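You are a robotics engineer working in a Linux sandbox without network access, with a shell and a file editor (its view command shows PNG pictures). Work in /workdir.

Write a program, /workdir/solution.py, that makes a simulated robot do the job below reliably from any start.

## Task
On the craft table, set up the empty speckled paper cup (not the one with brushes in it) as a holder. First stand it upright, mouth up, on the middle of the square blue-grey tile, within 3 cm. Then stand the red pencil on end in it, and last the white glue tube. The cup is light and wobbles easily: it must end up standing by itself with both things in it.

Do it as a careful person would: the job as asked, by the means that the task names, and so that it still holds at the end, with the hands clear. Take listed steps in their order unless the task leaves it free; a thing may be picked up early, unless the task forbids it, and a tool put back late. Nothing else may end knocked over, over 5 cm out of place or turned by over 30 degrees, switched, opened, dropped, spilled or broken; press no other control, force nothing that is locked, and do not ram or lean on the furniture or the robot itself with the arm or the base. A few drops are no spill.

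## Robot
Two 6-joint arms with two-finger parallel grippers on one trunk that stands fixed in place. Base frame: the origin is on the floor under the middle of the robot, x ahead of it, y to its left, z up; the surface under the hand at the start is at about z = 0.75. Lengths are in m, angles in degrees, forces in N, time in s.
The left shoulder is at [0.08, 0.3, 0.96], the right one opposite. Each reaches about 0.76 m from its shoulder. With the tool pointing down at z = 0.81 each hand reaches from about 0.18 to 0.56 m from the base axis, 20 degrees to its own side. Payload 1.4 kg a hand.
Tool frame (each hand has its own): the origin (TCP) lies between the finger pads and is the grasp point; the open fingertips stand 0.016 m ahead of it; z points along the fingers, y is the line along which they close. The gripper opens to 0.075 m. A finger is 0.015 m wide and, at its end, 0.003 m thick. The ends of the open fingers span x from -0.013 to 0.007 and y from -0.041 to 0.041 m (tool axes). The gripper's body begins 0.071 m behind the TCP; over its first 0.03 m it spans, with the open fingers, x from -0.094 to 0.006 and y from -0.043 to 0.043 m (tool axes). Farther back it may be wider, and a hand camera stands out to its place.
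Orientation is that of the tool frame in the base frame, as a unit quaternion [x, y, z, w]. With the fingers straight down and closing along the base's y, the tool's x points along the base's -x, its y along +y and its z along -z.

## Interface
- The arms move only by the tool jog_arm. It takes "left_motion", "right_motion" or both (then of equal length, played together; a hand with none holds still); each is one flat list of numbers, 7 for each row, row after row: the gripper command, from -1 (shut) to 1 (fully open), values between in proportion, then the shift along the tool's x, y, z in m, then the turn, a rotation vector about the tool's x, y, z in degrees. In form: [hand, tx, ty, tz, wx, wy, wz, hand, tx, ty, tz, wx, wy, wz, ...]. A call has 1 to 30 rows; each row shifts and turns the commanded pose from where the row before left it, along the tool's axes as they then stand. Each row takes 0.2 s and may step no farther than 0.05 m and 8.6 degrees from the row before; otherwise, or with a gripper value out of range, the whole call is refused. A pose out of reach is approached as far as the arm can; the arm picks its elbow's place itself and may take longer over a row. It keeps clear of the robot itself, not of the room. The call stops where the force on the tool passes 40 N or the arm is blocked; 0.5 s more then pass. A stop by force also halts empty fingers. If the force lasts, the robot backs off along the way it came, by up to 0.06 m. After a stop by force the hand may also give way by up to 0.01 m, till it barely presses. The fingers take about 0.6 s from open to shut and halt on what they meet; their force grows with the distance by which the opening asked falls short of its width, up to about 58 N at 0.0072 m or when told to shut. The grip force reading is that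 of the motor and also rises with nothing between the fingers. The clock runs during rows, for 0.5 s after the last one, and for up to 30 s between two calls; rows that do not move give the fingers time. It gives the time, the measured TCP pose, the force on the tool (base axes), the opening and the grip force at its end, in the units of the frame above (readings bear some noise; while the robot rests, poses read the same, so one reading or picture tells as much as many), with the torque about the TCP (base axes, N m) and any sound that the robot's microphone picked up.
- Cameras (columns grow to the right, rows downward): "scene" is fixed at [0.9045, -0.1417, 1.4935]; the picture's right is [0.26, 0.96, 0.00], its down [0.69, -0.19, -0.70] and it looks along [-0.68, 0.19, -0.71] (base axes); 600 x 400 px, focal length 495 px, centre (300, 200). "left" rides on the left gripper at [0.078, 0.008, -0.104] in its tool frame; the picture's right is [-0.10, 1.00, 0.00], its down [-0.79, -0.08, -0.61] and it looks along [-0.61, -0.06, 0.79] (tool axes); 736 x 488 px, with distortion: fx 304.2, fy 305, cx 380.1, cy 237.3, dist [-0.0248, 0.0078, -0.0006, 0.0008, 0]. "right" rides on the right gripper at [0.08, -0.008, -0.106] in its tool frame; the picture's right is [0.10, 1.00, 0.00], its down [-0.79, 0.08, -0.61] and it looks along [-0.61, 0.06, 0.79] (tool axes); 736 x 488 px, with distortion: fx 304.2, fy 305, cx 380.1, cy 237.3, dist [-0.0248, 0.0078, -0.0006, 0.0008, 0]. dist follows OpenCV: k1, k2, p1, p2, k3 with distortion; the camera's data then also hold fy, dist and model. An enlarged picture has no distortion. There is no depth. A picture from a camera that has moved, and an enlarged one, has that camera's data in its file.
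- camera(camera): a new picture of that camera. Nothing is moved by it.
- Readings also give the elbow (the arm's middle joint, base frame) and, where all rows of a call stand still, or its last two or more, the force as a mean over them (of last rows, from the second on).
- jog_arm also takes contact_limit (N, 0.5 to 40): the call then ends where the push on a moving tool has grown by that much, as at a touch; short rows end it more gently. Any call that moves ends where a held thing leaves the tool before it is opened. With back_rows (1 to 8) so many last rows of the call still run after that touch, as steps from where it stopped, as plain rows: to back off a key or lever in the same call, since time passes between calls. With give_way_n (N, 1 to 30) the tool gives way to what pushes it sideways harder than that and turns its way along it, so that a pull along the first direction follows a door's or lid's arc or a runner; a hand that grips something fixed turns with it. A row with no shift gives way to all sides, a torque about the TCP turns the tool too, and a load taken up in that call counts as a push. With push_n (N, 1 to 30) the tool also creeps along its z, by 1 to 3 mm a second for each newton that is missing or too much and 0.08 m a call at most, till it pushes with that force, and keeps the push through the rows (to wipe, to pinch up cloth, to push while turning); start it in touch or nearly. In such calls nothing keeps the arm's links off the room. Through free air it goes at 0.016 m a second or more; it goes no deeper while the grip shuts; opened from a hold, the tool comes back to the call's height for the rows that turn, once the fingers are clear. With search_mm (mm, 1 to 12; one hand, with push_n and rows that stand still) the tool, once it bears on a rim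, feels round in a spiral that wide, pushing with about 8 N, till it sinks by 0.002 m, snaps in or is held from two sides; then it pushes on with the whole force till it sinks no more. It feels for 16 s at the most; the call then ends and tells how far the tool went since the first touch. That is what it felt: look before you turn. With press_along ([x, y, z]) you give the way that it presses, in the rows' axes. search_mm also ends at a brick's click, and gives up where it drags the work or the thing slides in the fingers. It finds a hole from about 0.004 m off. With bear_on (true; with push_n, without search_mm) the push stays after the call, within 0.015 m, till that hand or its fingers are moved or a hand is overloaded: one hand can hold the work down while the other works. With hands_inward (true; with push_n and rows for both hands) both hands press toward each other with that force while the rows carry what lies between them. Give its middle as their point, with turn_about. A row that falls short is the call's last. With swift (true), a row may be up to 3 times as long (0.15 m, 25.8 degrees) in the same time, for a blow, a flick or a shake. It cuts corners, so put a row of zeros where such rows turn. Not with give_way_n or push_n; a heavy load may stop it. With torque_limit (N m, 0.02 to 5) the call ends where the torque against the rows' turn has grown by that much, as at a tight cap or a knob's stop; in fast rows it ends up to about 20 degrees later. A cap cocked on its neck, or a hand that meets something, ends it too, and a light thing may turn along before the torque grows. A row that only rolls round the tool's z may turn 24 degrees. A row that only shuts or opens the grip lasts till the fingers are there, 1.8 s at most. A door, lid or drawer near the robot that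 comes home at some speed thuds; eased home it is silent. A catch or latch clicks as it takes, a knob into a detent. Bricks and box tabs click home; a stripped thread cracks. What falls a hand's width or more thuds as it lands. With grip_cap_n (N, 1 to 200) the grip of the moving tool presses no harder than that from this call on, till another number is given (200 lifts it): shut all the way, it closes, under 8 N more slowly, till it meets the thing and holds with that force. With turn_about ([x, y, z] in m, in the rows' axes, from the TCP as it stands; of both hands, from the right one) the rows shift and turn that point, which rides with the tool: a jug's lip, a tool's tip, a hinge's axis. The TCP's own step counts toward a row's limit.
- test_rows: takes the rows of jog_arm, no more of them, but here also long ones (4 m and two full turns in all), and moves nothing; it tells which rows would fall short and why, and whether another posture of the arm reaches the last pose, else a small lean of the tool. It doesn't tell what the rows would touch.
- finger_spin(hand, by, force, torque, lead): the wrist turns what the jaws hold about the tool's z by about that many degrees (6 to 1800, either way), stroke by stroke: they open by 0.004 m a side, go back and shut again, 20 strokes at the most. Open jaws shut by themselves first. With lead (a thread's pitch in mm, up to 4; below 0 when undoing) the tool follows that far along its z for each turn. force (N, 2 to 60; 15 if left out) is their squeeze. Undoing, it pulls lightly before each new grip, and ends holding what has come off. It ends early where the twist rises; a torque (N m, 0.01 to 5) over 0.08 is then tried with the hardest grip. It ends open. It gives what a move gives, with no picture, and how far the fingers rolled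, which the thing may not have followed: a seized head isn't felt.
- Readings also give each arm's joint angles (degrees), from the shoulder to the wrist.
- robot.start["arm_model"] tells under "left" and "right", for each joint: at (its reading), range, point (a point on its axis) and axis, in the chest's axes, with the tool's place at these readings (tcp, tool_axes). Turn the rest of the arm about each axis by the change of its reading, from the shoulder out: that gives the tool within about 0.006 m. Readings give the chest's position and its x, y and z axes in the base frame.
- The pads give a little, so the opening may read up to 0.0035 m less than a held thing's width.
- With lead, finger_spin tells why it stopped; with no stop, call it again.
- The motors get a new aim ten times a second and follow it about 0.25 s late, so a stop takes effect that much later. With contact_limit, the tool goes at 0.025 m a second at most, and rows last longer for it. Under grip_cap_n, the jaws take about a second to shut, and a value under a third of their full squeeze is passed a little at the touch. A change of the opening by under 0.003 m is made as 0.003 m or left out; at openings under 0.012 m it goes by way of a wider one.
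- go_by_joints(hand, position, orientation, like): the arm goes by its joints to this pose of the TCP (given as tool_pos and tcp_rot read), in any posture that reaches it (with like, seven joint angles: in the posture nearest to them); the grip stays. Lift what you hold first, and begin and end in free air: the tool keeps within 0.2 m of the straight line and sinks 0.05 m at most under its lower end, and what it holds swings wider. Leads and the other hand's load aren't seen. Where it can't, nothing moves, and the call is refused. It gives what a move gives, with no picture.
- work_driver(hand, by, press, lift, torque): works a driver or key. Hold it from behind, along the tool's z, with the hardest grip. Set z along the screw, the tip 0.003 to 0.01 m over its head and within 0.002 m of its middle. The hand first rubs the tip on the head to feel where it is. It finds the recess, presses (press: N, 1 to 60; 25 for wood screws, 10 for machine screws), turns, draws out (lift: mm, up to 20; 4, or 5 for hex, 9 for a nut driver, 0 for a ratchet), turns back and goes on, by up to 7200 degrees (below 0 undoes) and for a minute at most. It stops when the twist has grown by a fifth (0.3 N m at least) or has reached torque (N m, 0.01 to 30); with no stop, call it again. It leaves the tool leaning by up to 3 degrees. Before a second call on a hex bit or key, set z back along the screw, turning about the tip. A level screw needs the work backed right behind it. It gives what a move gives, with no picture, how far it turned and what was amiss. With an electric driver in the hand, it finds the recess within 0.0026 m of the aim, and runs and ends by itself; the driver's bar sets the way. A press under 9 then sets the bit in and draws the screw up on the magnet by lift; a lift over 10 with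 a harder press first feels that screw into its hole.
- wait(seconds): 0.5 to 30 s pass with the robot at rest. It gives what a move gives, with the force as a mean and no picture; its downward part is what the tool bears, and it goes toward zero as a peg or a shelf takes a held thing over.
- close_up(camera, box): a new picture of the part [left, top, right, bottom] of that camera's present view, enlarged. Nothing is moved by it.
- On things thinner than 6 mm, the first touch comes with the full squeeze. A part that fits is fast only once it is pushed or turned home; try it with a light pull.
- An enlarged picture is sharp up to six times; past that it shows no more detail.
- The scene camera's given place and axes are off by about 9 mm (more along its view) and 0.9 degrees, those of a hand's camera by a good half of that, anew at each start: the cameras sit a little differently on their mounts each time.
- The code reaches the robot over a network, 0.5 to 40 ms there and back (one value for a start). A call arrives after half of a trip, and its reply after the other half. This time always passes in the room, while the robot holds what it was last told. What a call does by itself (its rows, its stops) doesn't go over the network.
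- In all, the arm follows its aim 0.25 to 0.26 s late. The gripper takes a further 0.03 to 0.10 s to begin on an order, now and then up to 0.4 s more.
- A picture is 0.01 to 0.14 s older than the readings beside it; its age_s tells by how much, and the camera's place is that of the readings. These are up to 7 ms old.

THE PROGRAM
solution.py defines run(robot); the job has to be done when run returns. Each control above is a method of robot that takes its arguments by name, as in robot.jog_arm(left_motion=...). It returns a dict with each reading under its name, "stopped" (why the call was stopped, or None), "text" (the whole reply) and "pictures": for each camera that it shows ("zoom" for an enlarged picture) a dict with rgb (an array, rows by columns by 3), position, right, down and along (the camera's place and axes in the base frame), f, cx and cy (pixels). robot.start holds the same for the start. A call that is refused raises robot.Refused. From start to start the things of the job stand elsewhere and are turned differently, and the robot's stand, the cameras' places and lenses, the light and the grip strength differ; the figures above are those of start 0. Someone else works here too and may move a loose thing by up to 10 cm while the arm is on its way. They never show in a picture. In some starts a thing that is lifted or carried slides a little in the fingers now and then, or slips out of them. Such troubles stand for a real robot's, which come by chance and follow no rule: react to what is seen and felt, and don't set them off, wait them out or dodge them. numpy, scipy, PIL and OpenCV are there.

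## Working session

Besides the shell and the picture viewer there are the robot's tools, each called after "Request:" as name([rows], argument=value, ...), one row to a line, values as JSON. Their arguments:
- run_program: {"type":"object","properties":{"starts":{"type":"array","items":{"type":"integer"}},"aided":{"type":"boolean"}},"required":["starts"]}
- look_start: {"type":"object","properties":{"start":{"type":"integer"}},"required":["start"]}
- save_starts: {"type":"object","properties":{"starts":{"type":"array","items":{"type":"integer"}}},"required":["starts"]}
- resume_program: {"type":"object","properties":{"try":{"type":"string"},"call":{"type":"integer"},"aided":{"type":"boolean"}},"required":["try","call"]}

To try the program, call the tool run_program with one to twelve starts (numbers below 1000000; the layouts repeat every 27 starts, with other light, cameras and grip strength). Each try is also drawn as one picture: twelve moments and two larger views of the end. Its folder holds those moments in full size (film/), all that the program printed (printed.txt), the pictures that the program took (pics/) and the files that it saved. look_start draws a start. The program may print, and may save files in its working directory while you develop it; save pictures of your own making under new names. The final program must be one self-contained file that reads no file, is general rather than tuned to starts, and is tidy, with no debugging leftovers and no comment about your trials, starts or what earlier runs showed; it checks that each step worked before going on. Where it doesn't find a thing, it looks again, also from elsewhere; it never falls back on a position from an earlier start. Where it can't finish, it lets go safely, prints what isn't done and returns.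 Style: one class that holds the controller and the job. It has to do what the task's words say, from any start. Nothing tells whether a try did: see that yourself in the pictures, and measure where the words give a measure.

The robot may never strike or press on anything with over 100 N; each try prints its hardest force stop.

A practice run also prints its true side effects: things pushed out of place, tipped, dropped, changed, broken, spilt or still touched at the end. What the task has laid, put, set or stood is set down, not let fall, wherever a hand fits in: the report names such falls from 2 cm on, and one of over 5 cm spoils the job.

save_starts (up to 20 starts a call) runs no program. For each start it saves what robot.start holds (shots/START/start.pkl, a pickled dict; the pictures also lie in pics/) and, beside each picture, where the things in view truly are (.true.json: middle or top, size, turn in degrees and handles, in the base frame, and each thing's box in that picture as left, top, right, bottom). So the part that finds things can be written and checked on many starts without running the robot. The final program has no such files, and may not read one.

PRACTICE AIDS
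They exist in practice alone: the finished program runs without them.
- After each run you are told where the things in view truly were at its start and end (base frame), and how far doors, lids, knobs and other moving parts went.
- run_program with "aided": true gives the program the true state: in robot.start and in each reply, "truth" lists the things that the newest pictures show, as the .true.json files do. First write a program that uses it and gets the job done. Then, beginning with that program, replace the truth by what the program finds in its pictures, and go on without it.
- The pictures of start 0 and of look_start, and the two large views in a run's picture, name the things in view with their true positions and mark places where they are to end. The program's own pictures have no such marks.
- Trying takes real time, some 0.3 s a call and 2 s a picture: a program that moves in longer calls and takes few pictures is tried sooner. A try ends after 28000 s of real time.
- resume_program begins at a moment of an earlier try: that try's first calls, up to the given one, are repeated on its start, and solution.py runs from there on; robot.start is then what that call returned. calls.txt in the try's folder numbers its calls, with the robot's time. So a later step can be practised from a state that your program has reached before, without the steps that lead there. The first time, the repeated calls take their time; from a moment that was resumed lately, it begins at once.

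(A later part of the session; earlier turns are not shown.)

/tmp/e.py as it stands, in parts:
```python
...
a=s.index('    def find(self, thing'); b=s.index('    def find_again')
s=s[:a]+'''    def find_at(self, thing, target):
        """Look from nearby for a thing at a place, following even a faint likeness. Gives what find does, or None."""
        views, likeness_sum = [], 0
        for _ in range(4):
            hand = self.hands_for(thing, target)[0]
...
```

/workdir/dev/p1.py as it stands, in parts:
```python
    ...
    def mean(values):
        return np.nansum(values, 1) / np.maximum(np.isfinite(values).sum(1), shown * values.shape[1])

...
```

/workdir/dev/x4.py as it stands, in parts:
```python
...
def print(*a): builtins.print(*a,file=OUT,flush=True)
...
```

View /workdir/dev/v.png

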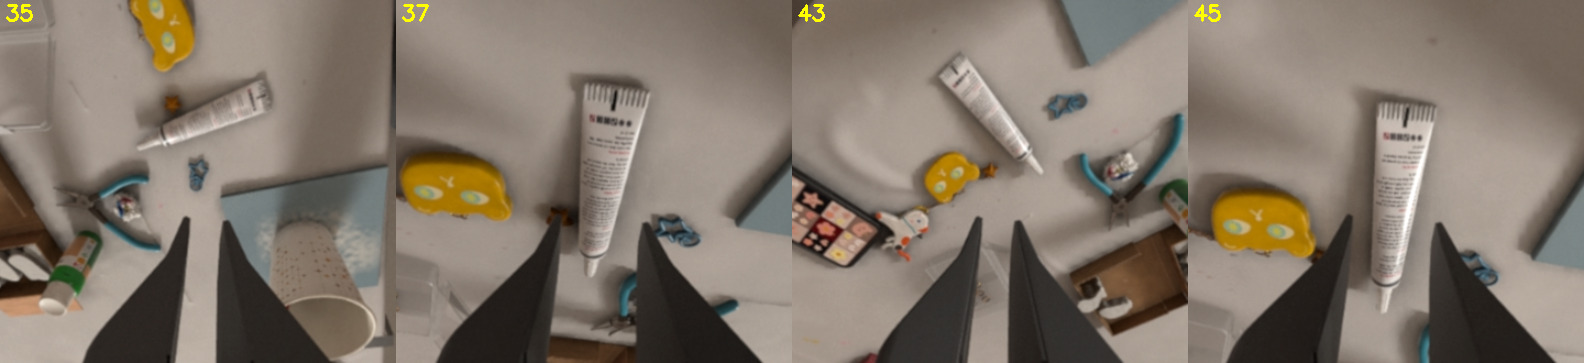

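```bash
cd /workdir; for s in 332 334 336 337; do grep -B3 -A1 Trouble runs/031_start$s/out.txt | grep -E "found|again" | cut -c1-50 | tr '\n' '|'; echo; done; cat > dev/stat.sh <<'E'
f=$(ls -d "$@" | sed 's|$|/out.txt|')
q(){ sort -n | awk -v n="$1" '{a[NR]=$1} END{print n, "n="NR, a[1],a[2],a[3],"med",a[int((NR+1)/2)],"max",a[NR]}'; }
for t in pap pen glu; do grep -h "found $t" $f | awk '{print $4}' | q "found $t"; grep -h "again $t" $f | awk '{print $3}' | q "again $t"; done
grep -h " grip " $f | awk '{print $3}' | q grip
grep -h " in pen" $f | awk '$4>0.45{print $4}' | q "in pen"
grep -h -oE "glu 0\.[0-9]+ \[" $f | awk '{print $2}' >/dev/null
grep -h " in pen" $f | grep -oE "glu [-0-9.]+" | awk '{print $2}' | sort -n | tr '\n' ' '; echo
grep -h "^cal" $f | awk '{print $2}' | q cal
grep -h " entry" $f | sed -E 's/.*\] ([0-9.]+) (pen|glu).*/\1/' | q entry
E
bash dev/stat.sh runs/031_*
```

```text
12 found pap 0.71 [603  22 806] [-4  4  0] |17 found pap 0.75 [624 102 806] [-3  7  0] |
12 found pap 0.68 [603 -29 806] [-2  0  0] |19 found pap 0.76 [609  56 806] [-3  1  0] |
12 found pap 0.62 [604  20 806] [-2  0  0] |17 found pap 0.68 [612 103 806] [-2  0  0] |
12 found pap 0.66 [606 -30 806] [-1  0  0] |17 found pap 0.69 [641  19 806] [-1  1  0] |
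found pap n=46 0.56 0.57 0.58 med 0.68 max 0.76
again pap n=42 0.48 0.49 0.50 med 0.59 max 0.68
found pen n=14 0.90 0.91 0.91 med 0.92 max 0.93
again pen n=28 0.85 0.86 0.90 med 0.91 max 0.95
found glu n=21 0.53 0.55 0.55 med 0.57 max 0.61
again glu n=42 0.61 0.62 0.64 med 0.67 max 0.74
grip n=33 0.43 0.43 0.44 med 0.56 max 0.88
in pen n=21 0.73 0.74 0.74 med 0.84 max 0.87
0.26 0.58 0.61 0.62 0.63 0.64 0.65 0.65 0.67 0.67 0.68 
cal n=10 0.44 0.46 0.62 med 0.65 max 0.94
entry n=20 0.0 0.0 0.0 med 0.0 max 6.6
```

Request:
save_starts(starts=[400,401,402,403,404,405,406,407,408,409,410,411,412,413,414,415,416,417,418,419])

```text
shots/400: start.pkl, pics/000_scene.true.json, pics/000_right.true.json, pics/000_left.true.json
shots/401: start.pkl, pics/000_scene.true.json, pics/000_right.true.json, pics/000_left.true.json
shots/402: start.pkl, pics/000_scene.true.json, pics/000_right.true.json, pics/000_left.true.json
shots/403: start.pkl, pics/000_scene.true.json, pics/000_right.true.json, pics/000_left.true.json
shots/404: start.pkl, pics/000_scene.true.json, pics/000_right.true.json, pics/000_left.true.json
shots/405: start.pkl, pics/000_scene.true.json, pics/000_right.true.json, pics/000_left.true.json
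shots/406: start.pkl, pics/000_scene.true.json, pics/000_right.true.json, pics/000_left.true.json
shots/407: start.pkl, pics/000_scene.true.json, pics/000_right.true.json, pics/000_left.true.json
shots/408: start.pkl, pics/000_scene.true.json, pics/000_right.true.json, pics/000_left.true.json
shots/409: start.pkl, pics/000_scene.true.json, pics/000_right.true.json, pics/000_left.true.json
shots/410: start.pkl, pics/000_scene.true.json, pics/000_right.true.json, pics/000_left.true.json
shots/411: start.pkl, pics/000_scene.true.json, pics/000_right.true.json, pics/000_left.true.json
shots/412: start.pkl, pics/000_scene.true.json, pics/000_right.true.json, pics/000_left.true.json
shots/413: start.pkl, pics/000_scene.true.json, pics/000_right.true.json, pics/000_left.true.json
shots/414: start.pkl, pics/000_scene.true.json, pics/000_right.true.json, pics/000_left.true.json
shots/415: start.pkl, pics/000_scene.true.json, pics/000_right.true.json, pics/000_left.true.json
shots/416: start.pkl, pics/000_scene.true.json, pics/000_right.true.json, pics/000_left.true.json
shots/417: start.pkl, pics/000_scene.true.json, pics/000_right.true.json, pics/000_left.true.json
shots/418: start.pkl, pics/000_scene.true.json, pics/000_right.true.json, pics/000_left.true.json
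shots/419: start.pkl, pics/000_scene.true.json, pics/000_right.true.json, pics/000_left.true.json
```

Request:
save_starts(starts=[420,421,422,423,424,425,426,427,428,429,430,431,432,433,434,435,436,437,438,439])

```text
shots/420: start.pkl, pics/000_scene.true.json, pics/000_right.true.json, pics/000_left.true.json
shots/421: start.pkl, pics/000_scene.true.json, pics/000_right.true.json, pics/000_left.true.json
shots/422: start.pkl, pics/000_scene.true.json, pics/000_right.true.json, pics/000_left.true.json
shots/423: start.pkl, pics/000_scene.true.json, pics/000_right.true.json, pics/000_left.true.json
shots/424: start.pkl, pics/000_scene.true.json, pics/000_right.true.json, pics/000_left.true.json
shots/425: start.pkl, pics/000_scene.true.json, pics/000_right.true.json, pics/000_left.true.json
shots/426: start.pkl, pics/000_scene.true.json, pics/000_right.true.json, pics/000_left.true.json
shots/427: start.pkl, pics/000_scene.true.json, pics/000_right.true.json, pics/000_left.true.json
shots/428: start.pkl, pics/000_scene.true.json, pics/000_right.true.json, pics/000_left.true.json
shots/429: start.pkl, pics/000_scene.true.json, pics/000_right.true.json, pics/000_left.true.json
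shots/430: start.pkl, pics/000_scene.true.json, pics/000_right.true.json, pics/000_left.true.json
shots/431: start.pkl, pics/000_scene.true.json, pics/000_right.true.json, pics/000_left.true.json
shots/432: start.pkl, pics/000_scene.true.json, pics/000_right.true.json, pics/000_left.true.json
shots/433: start.pkl, pics/000_scene.true.json, pics/000_right.true.json, pics/000_left.true.json
shots/434: start.pkl, pics/000_scene.true.json, pics/000_right.true.json, pics/000_left.true.json
shots/435: start.pkl, pics/000_scene.true.json, pics/000_right.true.json, pics/000_left.true.json
shots/436: start.pkl, pics/000_scene.true.json, pics/000_right.true.json, pics/000_left.true.json
shots/437: start.pkl, pics/000_scene.true.json, pics/000_right.true.json, pics/000_left.true.json
shots/438: start.pkl, pics/000_scene.true.json, pics/000_right.true.json, pics/000_left.true.json
shots/439: start.pkl, pics/000_scene.true.json, pics/000_right.true.json, pics/000_left.true.json
```

Request:
save_starts(starts=[440,441,442,443,444,445,446,447,448,449,450,451,452,453,454,455,456,457,458,459])

```text
shots/440: start.pkl, pics/000_scene.true.json, pics/000_right.true.json, pics/000_left.true.json
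shots/441: start.pkl, pics/000_scene.true.json, pics/000_right.true.json, pics/000_left.true.json
shots/442: start.pkl, pics/000_scene.true.json, pics/000_right.true.json, pics/000_left.true.json
shots/443: start.pkl, pics/000_scene.true.json, pics/000_right.true.json, pics/000_left.true.json
shots/444: start.pkl, pics/000_scene.true.json, pics/000_right.true.json, pics/000_left.true.json
shots/445: start.pkl, pics/000_scene.true.json, pics/000_right.true.json, pics/000_left.true.json
shots/446: start.pkl, pics/000_scene.true.json, pics/000_right.true.json, pics/000_left.true.json
shots/447: start.pkl, pics/000_scene.true.json, pics/000_right.true.json, pics/000_left.true.json
shots/448: start.pkl, pics/000_scene.true.json, pics/000_right.true.json, pics/000_left.true.json
shots/449: start.pkl, pics/000_scene.true.json, pics/000_right.true.json, pics/000_left.true.json
shots/450: start.pkl, pics/000_scene.true.json, pics/000_right.true.json, pics/000_left.true.json
shots/451: start.pkl, pics/000_scene.true.json, pics/000_right.true.json, pics/000_left.true.json
shots/452: start.pkl, pics/000_scene.true.json, pics/000_right.true.json, pics/000_left.true.json
shots/453: start.pkl, pics/000_scene.true.json, pics/000_right.true.json, pics/000_left.true.json
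shots/454: start.pkl, pics/000_scene.true.json, pics/000_right.true.json, pics/000_left.true.json
shots/455: start.pkl, pics/000_scene.true.json, pics/000_right.true.json, pics/000_left.true.json
shots/456: start.pkl, pics/000_scene.true.json, pics/000_right.true.json, pics/000_left.true.json
shots/457: start.pkl, pics/000_scene.true.json, pics/000_right.true.json, pics/000_left.true.json
shots/458: start.pkl, pics/000_scene.true.json, pics/000_right.true.json, pics/000_left.true.json
shots/459: start.pkl, pics/000_scene.true.json, pics/000_right.true.json, pics/000_left.true.json
```

Request:
save_starts(starts=[460,461,462,463,464,465,466,467,468,469,470,471,472,473,474,475,476,477,478,479])

```text
shots/460: start.pkl, pics/000_scene.true.json, pics/000_right.true.json, pics/000_left.true.json
shots/461: start.pkl, pics/000_scene.true.json, pics/000_right.true.json, pics/000_left.true.json
shots/462: start.pkl, pics/000_scene.true.json, pics/000_right.true.json, pics/000_left.true.json
shots/463: start.pkl, pics/000_scene.true.json, pics/000_right.true.json, pics/000_left.true.json
shots/464: start.pkl, pics/000_scene.true.json, pics/000_right.true.json, pics/000_left.true.json
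shots/465: start.pkl, pics/000_scene.true.json, pics/000_right.true.json, pics/000_left.true.json
shots/466: start.pkl, pics/000_scene.true.json, pics/000_right.true.json, pics/000_left.true.json
shots/467: start.pkl, pics/000_scene.true.json, pics/000_right.true.json, pics/000_left.true.json
shots/468: start.pkl, pics/000_scene.true.json, pics/000_right.true.json, pics/000_left.true.json
shots/469: start.pkl, pics/000_scene.true.json, pics/000_right.true.json, pics/000_left.true.json
shots/470: start.pkl, pics/000_scene.true.json, pics/000_right.true.json, pics/000_left.true.json
shots/471: start.pkl, pics/000_scene.true.json, pics/000_right.true.json, pics/000_left.true.json
shots/472: start.pkl, pics/000_scene.true.json, pics/000_right.true.json, pics/000_left.true.json
shots/473: start.pkl, pics/000_scene.true.json, pics/000_right.true.json, pics/000_left.true.json
shots/474: start.pkl, pics/000_scene.true.json, pics/000_right.true.json, pics/000_left.true.json
shots/475: start.pkl, pics/000_scene.true.json, pics/000_right.true.json, pics/000_left.true.json
shots/476: start.pkl, pics/000_scene.true.json, pics/000_right.true.json, pics/000_left.true.json
shots/477: start.pkl, pics/000_scene.true.json, pics/000_right.true.json, pics/000_left.true.json
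shots/478: start.pkl, pics/000_scene.true.json, pics/000_right.true.json, pics/000_left.true.json
shots/479: start.pkl, pics/000_scene.true.json, pics/000_right.true.json, pics/000_left.true.json
```

Request:
save_starts(starts=[480,481,482,483,484,485,486,487,488,489,490,491,492,493,494,495,496,497,498,499])

```text
shots/480: start.pkl, pics/000_scene.true.json, pics/000_right.true.json, pics/000_left.true.json
shots/481: start.pkl, pics/000_scene.true.json, pics/000_right.true.json, pics/000_left.true.json
shots/482: start.pkl, pics/000_scene.true.json, pics/000_right.true.json, pics/000_left.true.json
shots/483: start.pkl, pics/000_scene.true.json, pics/000_right.true.json, pics/000_left.true.json
shots/484: start.pkl, pics/000_scene.true.json, pics/000_right.true.json, pics/000_left.true.json
shots/485: start.pkl, pics/000_scene.true.json, pics/000_right.true.json, pics/000_left.true.json
shots/486: start.pkl, pics/000_scene.true.json, pics/000_right.true.json, pics/000_left.true.json
shots/487: start.pkl, pics/000_scene.true.json, pics/000_right.true.json, pics/000_left.true.json
shots/488: start.pkl, pics/000_scene.true.json, pics/000_right.true.json, pics/000_left.true.json
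shots/489: start.pkl, pics/000_scene.true.json, pics/000_right.true.json, pics/000_left.true.json
shots/490: start.pkl, pics/000_scene.true.json, pics/000_right.true.json, pics/000_left.true.json
shots/491: start.pkl, pics/000_scene.true.json, pics/000_right.true.json, pics/000_left.true.json
shots/492: start.pkl, pics/000_scene.true.json, pics/000_right.true.json, pics/000_left.true.json
shots/493: start.pkl, pics/000_scene.true.json, pics/000_right.true.json, pics/000_left.true.json
shots/494: start.pkl, pics/000_scene.true.json, pics/000_right.true.json, pics/000_left.true.json
shots/495: start.pkl, pics/000_scene.true.json, pics/000_right.true.json, pics/000_left.true.json
shots/496: start.pkl, pics/000_scene.true.json, pics/000_right.true.json, pics/000_left.true.json
shots/497: start.pkl, pics/000_scene.true.json, pics/000_right.true.json, pics/000_left.true.json
shots/498: start.pkl, pics/000_scene.true.json, pics/000_right.true.json, pics/000_left.true.json
shots/499: start.pkl, pics/000_scene.true.json, pics/000_right.true.json, pics/000_left.true.json
```

```bash
cd /workdir; cat > dev/scan.py <<'E'
import glob,cv2,numpy as np,re
rows={}
def feat(f):
    im=cv2.imread(f)[...,::-1].astype(np.float32); hand='scene' not in f
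    im=im[:200] if hand else im[200:]
    g=im.mean(2); c=im[g>np.percentile(g,60)]; med=np.median(c,0)
    sat=(im.min(2)>250).mean()
    hp=g-cv2.GaussianBlur(g,(0,0),1.); noise=np.median(np.abs(hp[g>np.percentile(g,50)]))*1.48/med.mean()
    G=lambda s:np.percentile(np.hypot(*np.gradient(cv2.GaussianBlur(g,(0,0),s))),99.5)
    return med.mean(),sat,noise*100,G(.5)/G(2.),np.log(med[0]/med[2]),np.log(med[1]/np.sqrt(med[0]*med[2]))
names='bright sat noise sharp warm green'.split()
new={int(d.split('/')[1]):d for d in glob.glob('shots/*') if int(d.split('/')[1])>=400}
old={int(d.split('start')[1]):d for d in sorted(glob.glob('runs/0*')) if int(d.split('/')[1][:3])>=16}
for cam in('left','right','scene'):
    N={s:feat(f'{d}/pics/000_{cam}.png') for s,d in new.items()}; O={s:feat(f'{d}/pics/000_{cam}.png') for s,d in old.items() if glob.glob(f'{d}/pics/000_{cam}.png')}
    for k,n in enumerate(names):
        a=sorted((v[k],s) for s,v in N.items()); o=sorted((v[k],s) for s,v in O.items())
        print(cam,n,'new',*[f'{s}:{v:.2f}' for v,s in a[:2]+a[-3:]],'| run',*[f'{s}:{v:.2f}' for v,s in o[:1]+o[-2:]])
E
python3 dev/scan.py
```

```text
left bright new 481:120.00 445:126.00 477:221.67 489:225.67 452:240.67 | run 308:137.33 300:243.00 315:245.33
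left sat new 400:0.00 401:0.00 489:0.00 436:0.00 452:0.07 | run 0:0.00 58:0.01 315:0.11
left noise new 452:0.22 423:0.24 429:1.18 421:1.23 481:1.33 | run 247:0.24 221:1.15 308:1.22
left sharp new 446:1.53 462:1.54 454:2.76 481:2.96 427:2.97 | run 338:1.50 129:2.55 127:2.76
left warm new 469:-0.01 452:-0.01 401:0.19 467:0.20 441:0.20 | run 220:-0.16 129:0.18 334:0.31
left green new 468:-0.02 496:-0.02 440:0.02 430:0.03 482:0.03 | run 334:-0.03 337:0.03 220:0.04
right bright new 453:120.67 447:122.00 404:182.00 411:182.33 405:197.00 | run 127:114.00 220:188.33 311:198.00
right sat new 400:0.00 401:0.00 471:0.01 497:0.01 449:0.01 | run 1:0.00 311:0.01 220:0.01
right noise new 459:0.30 403:0.34 496:1.36 439:1.36 491:1.38 | run 317:0.34 217:1.37 225:1.37
right sharp new 423:1.82 436:1.83 449:2.76 480:2.79 493:2.87 | run 315:1.76 318:2.75 119:2.77
right warm new 413:0.02 418:0.03 416:0.23 425:0.24 432:0.26 | run 339:0.02 248:0.23 309:0.26
right green new 425:-0.03 417:-0.02 437:0.01 413:0.02 463:0.02 | run 4:-0.02 265:0.02 309:0.02
scene bright new 445:136.33 439:137.33 419:216.00 475:226.33 423:231.67 | run 336:139.00 128:201.33 58:216.67
scene sat new 407:0.00 409:0.00 452:0.01 475:0.01 423:0.01 | run 0:0.00 311:0.01 58:0.01
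scene noise new 423:0.33 481:0.38 482:1.31 496:1.36 453:1.42 | run 339:0.38 307:1.23 129:1.24
scene sharp new 422:1.98 425:2.26 464:3.38 434:3.44 497:3.49 | run 339:2.21 128:3.49 338:3.53
scene warm new 439:-0.02 469:0.03 409:0.19 461:0.21 479:0.24 | run 315:0.02 265:0.21 123:0.25
scene green new 481:-0.03 446:-0.02 471:0.02 403:0.03 476:0.03 | run 265:-0.02 333:0.01 123:0.02
```

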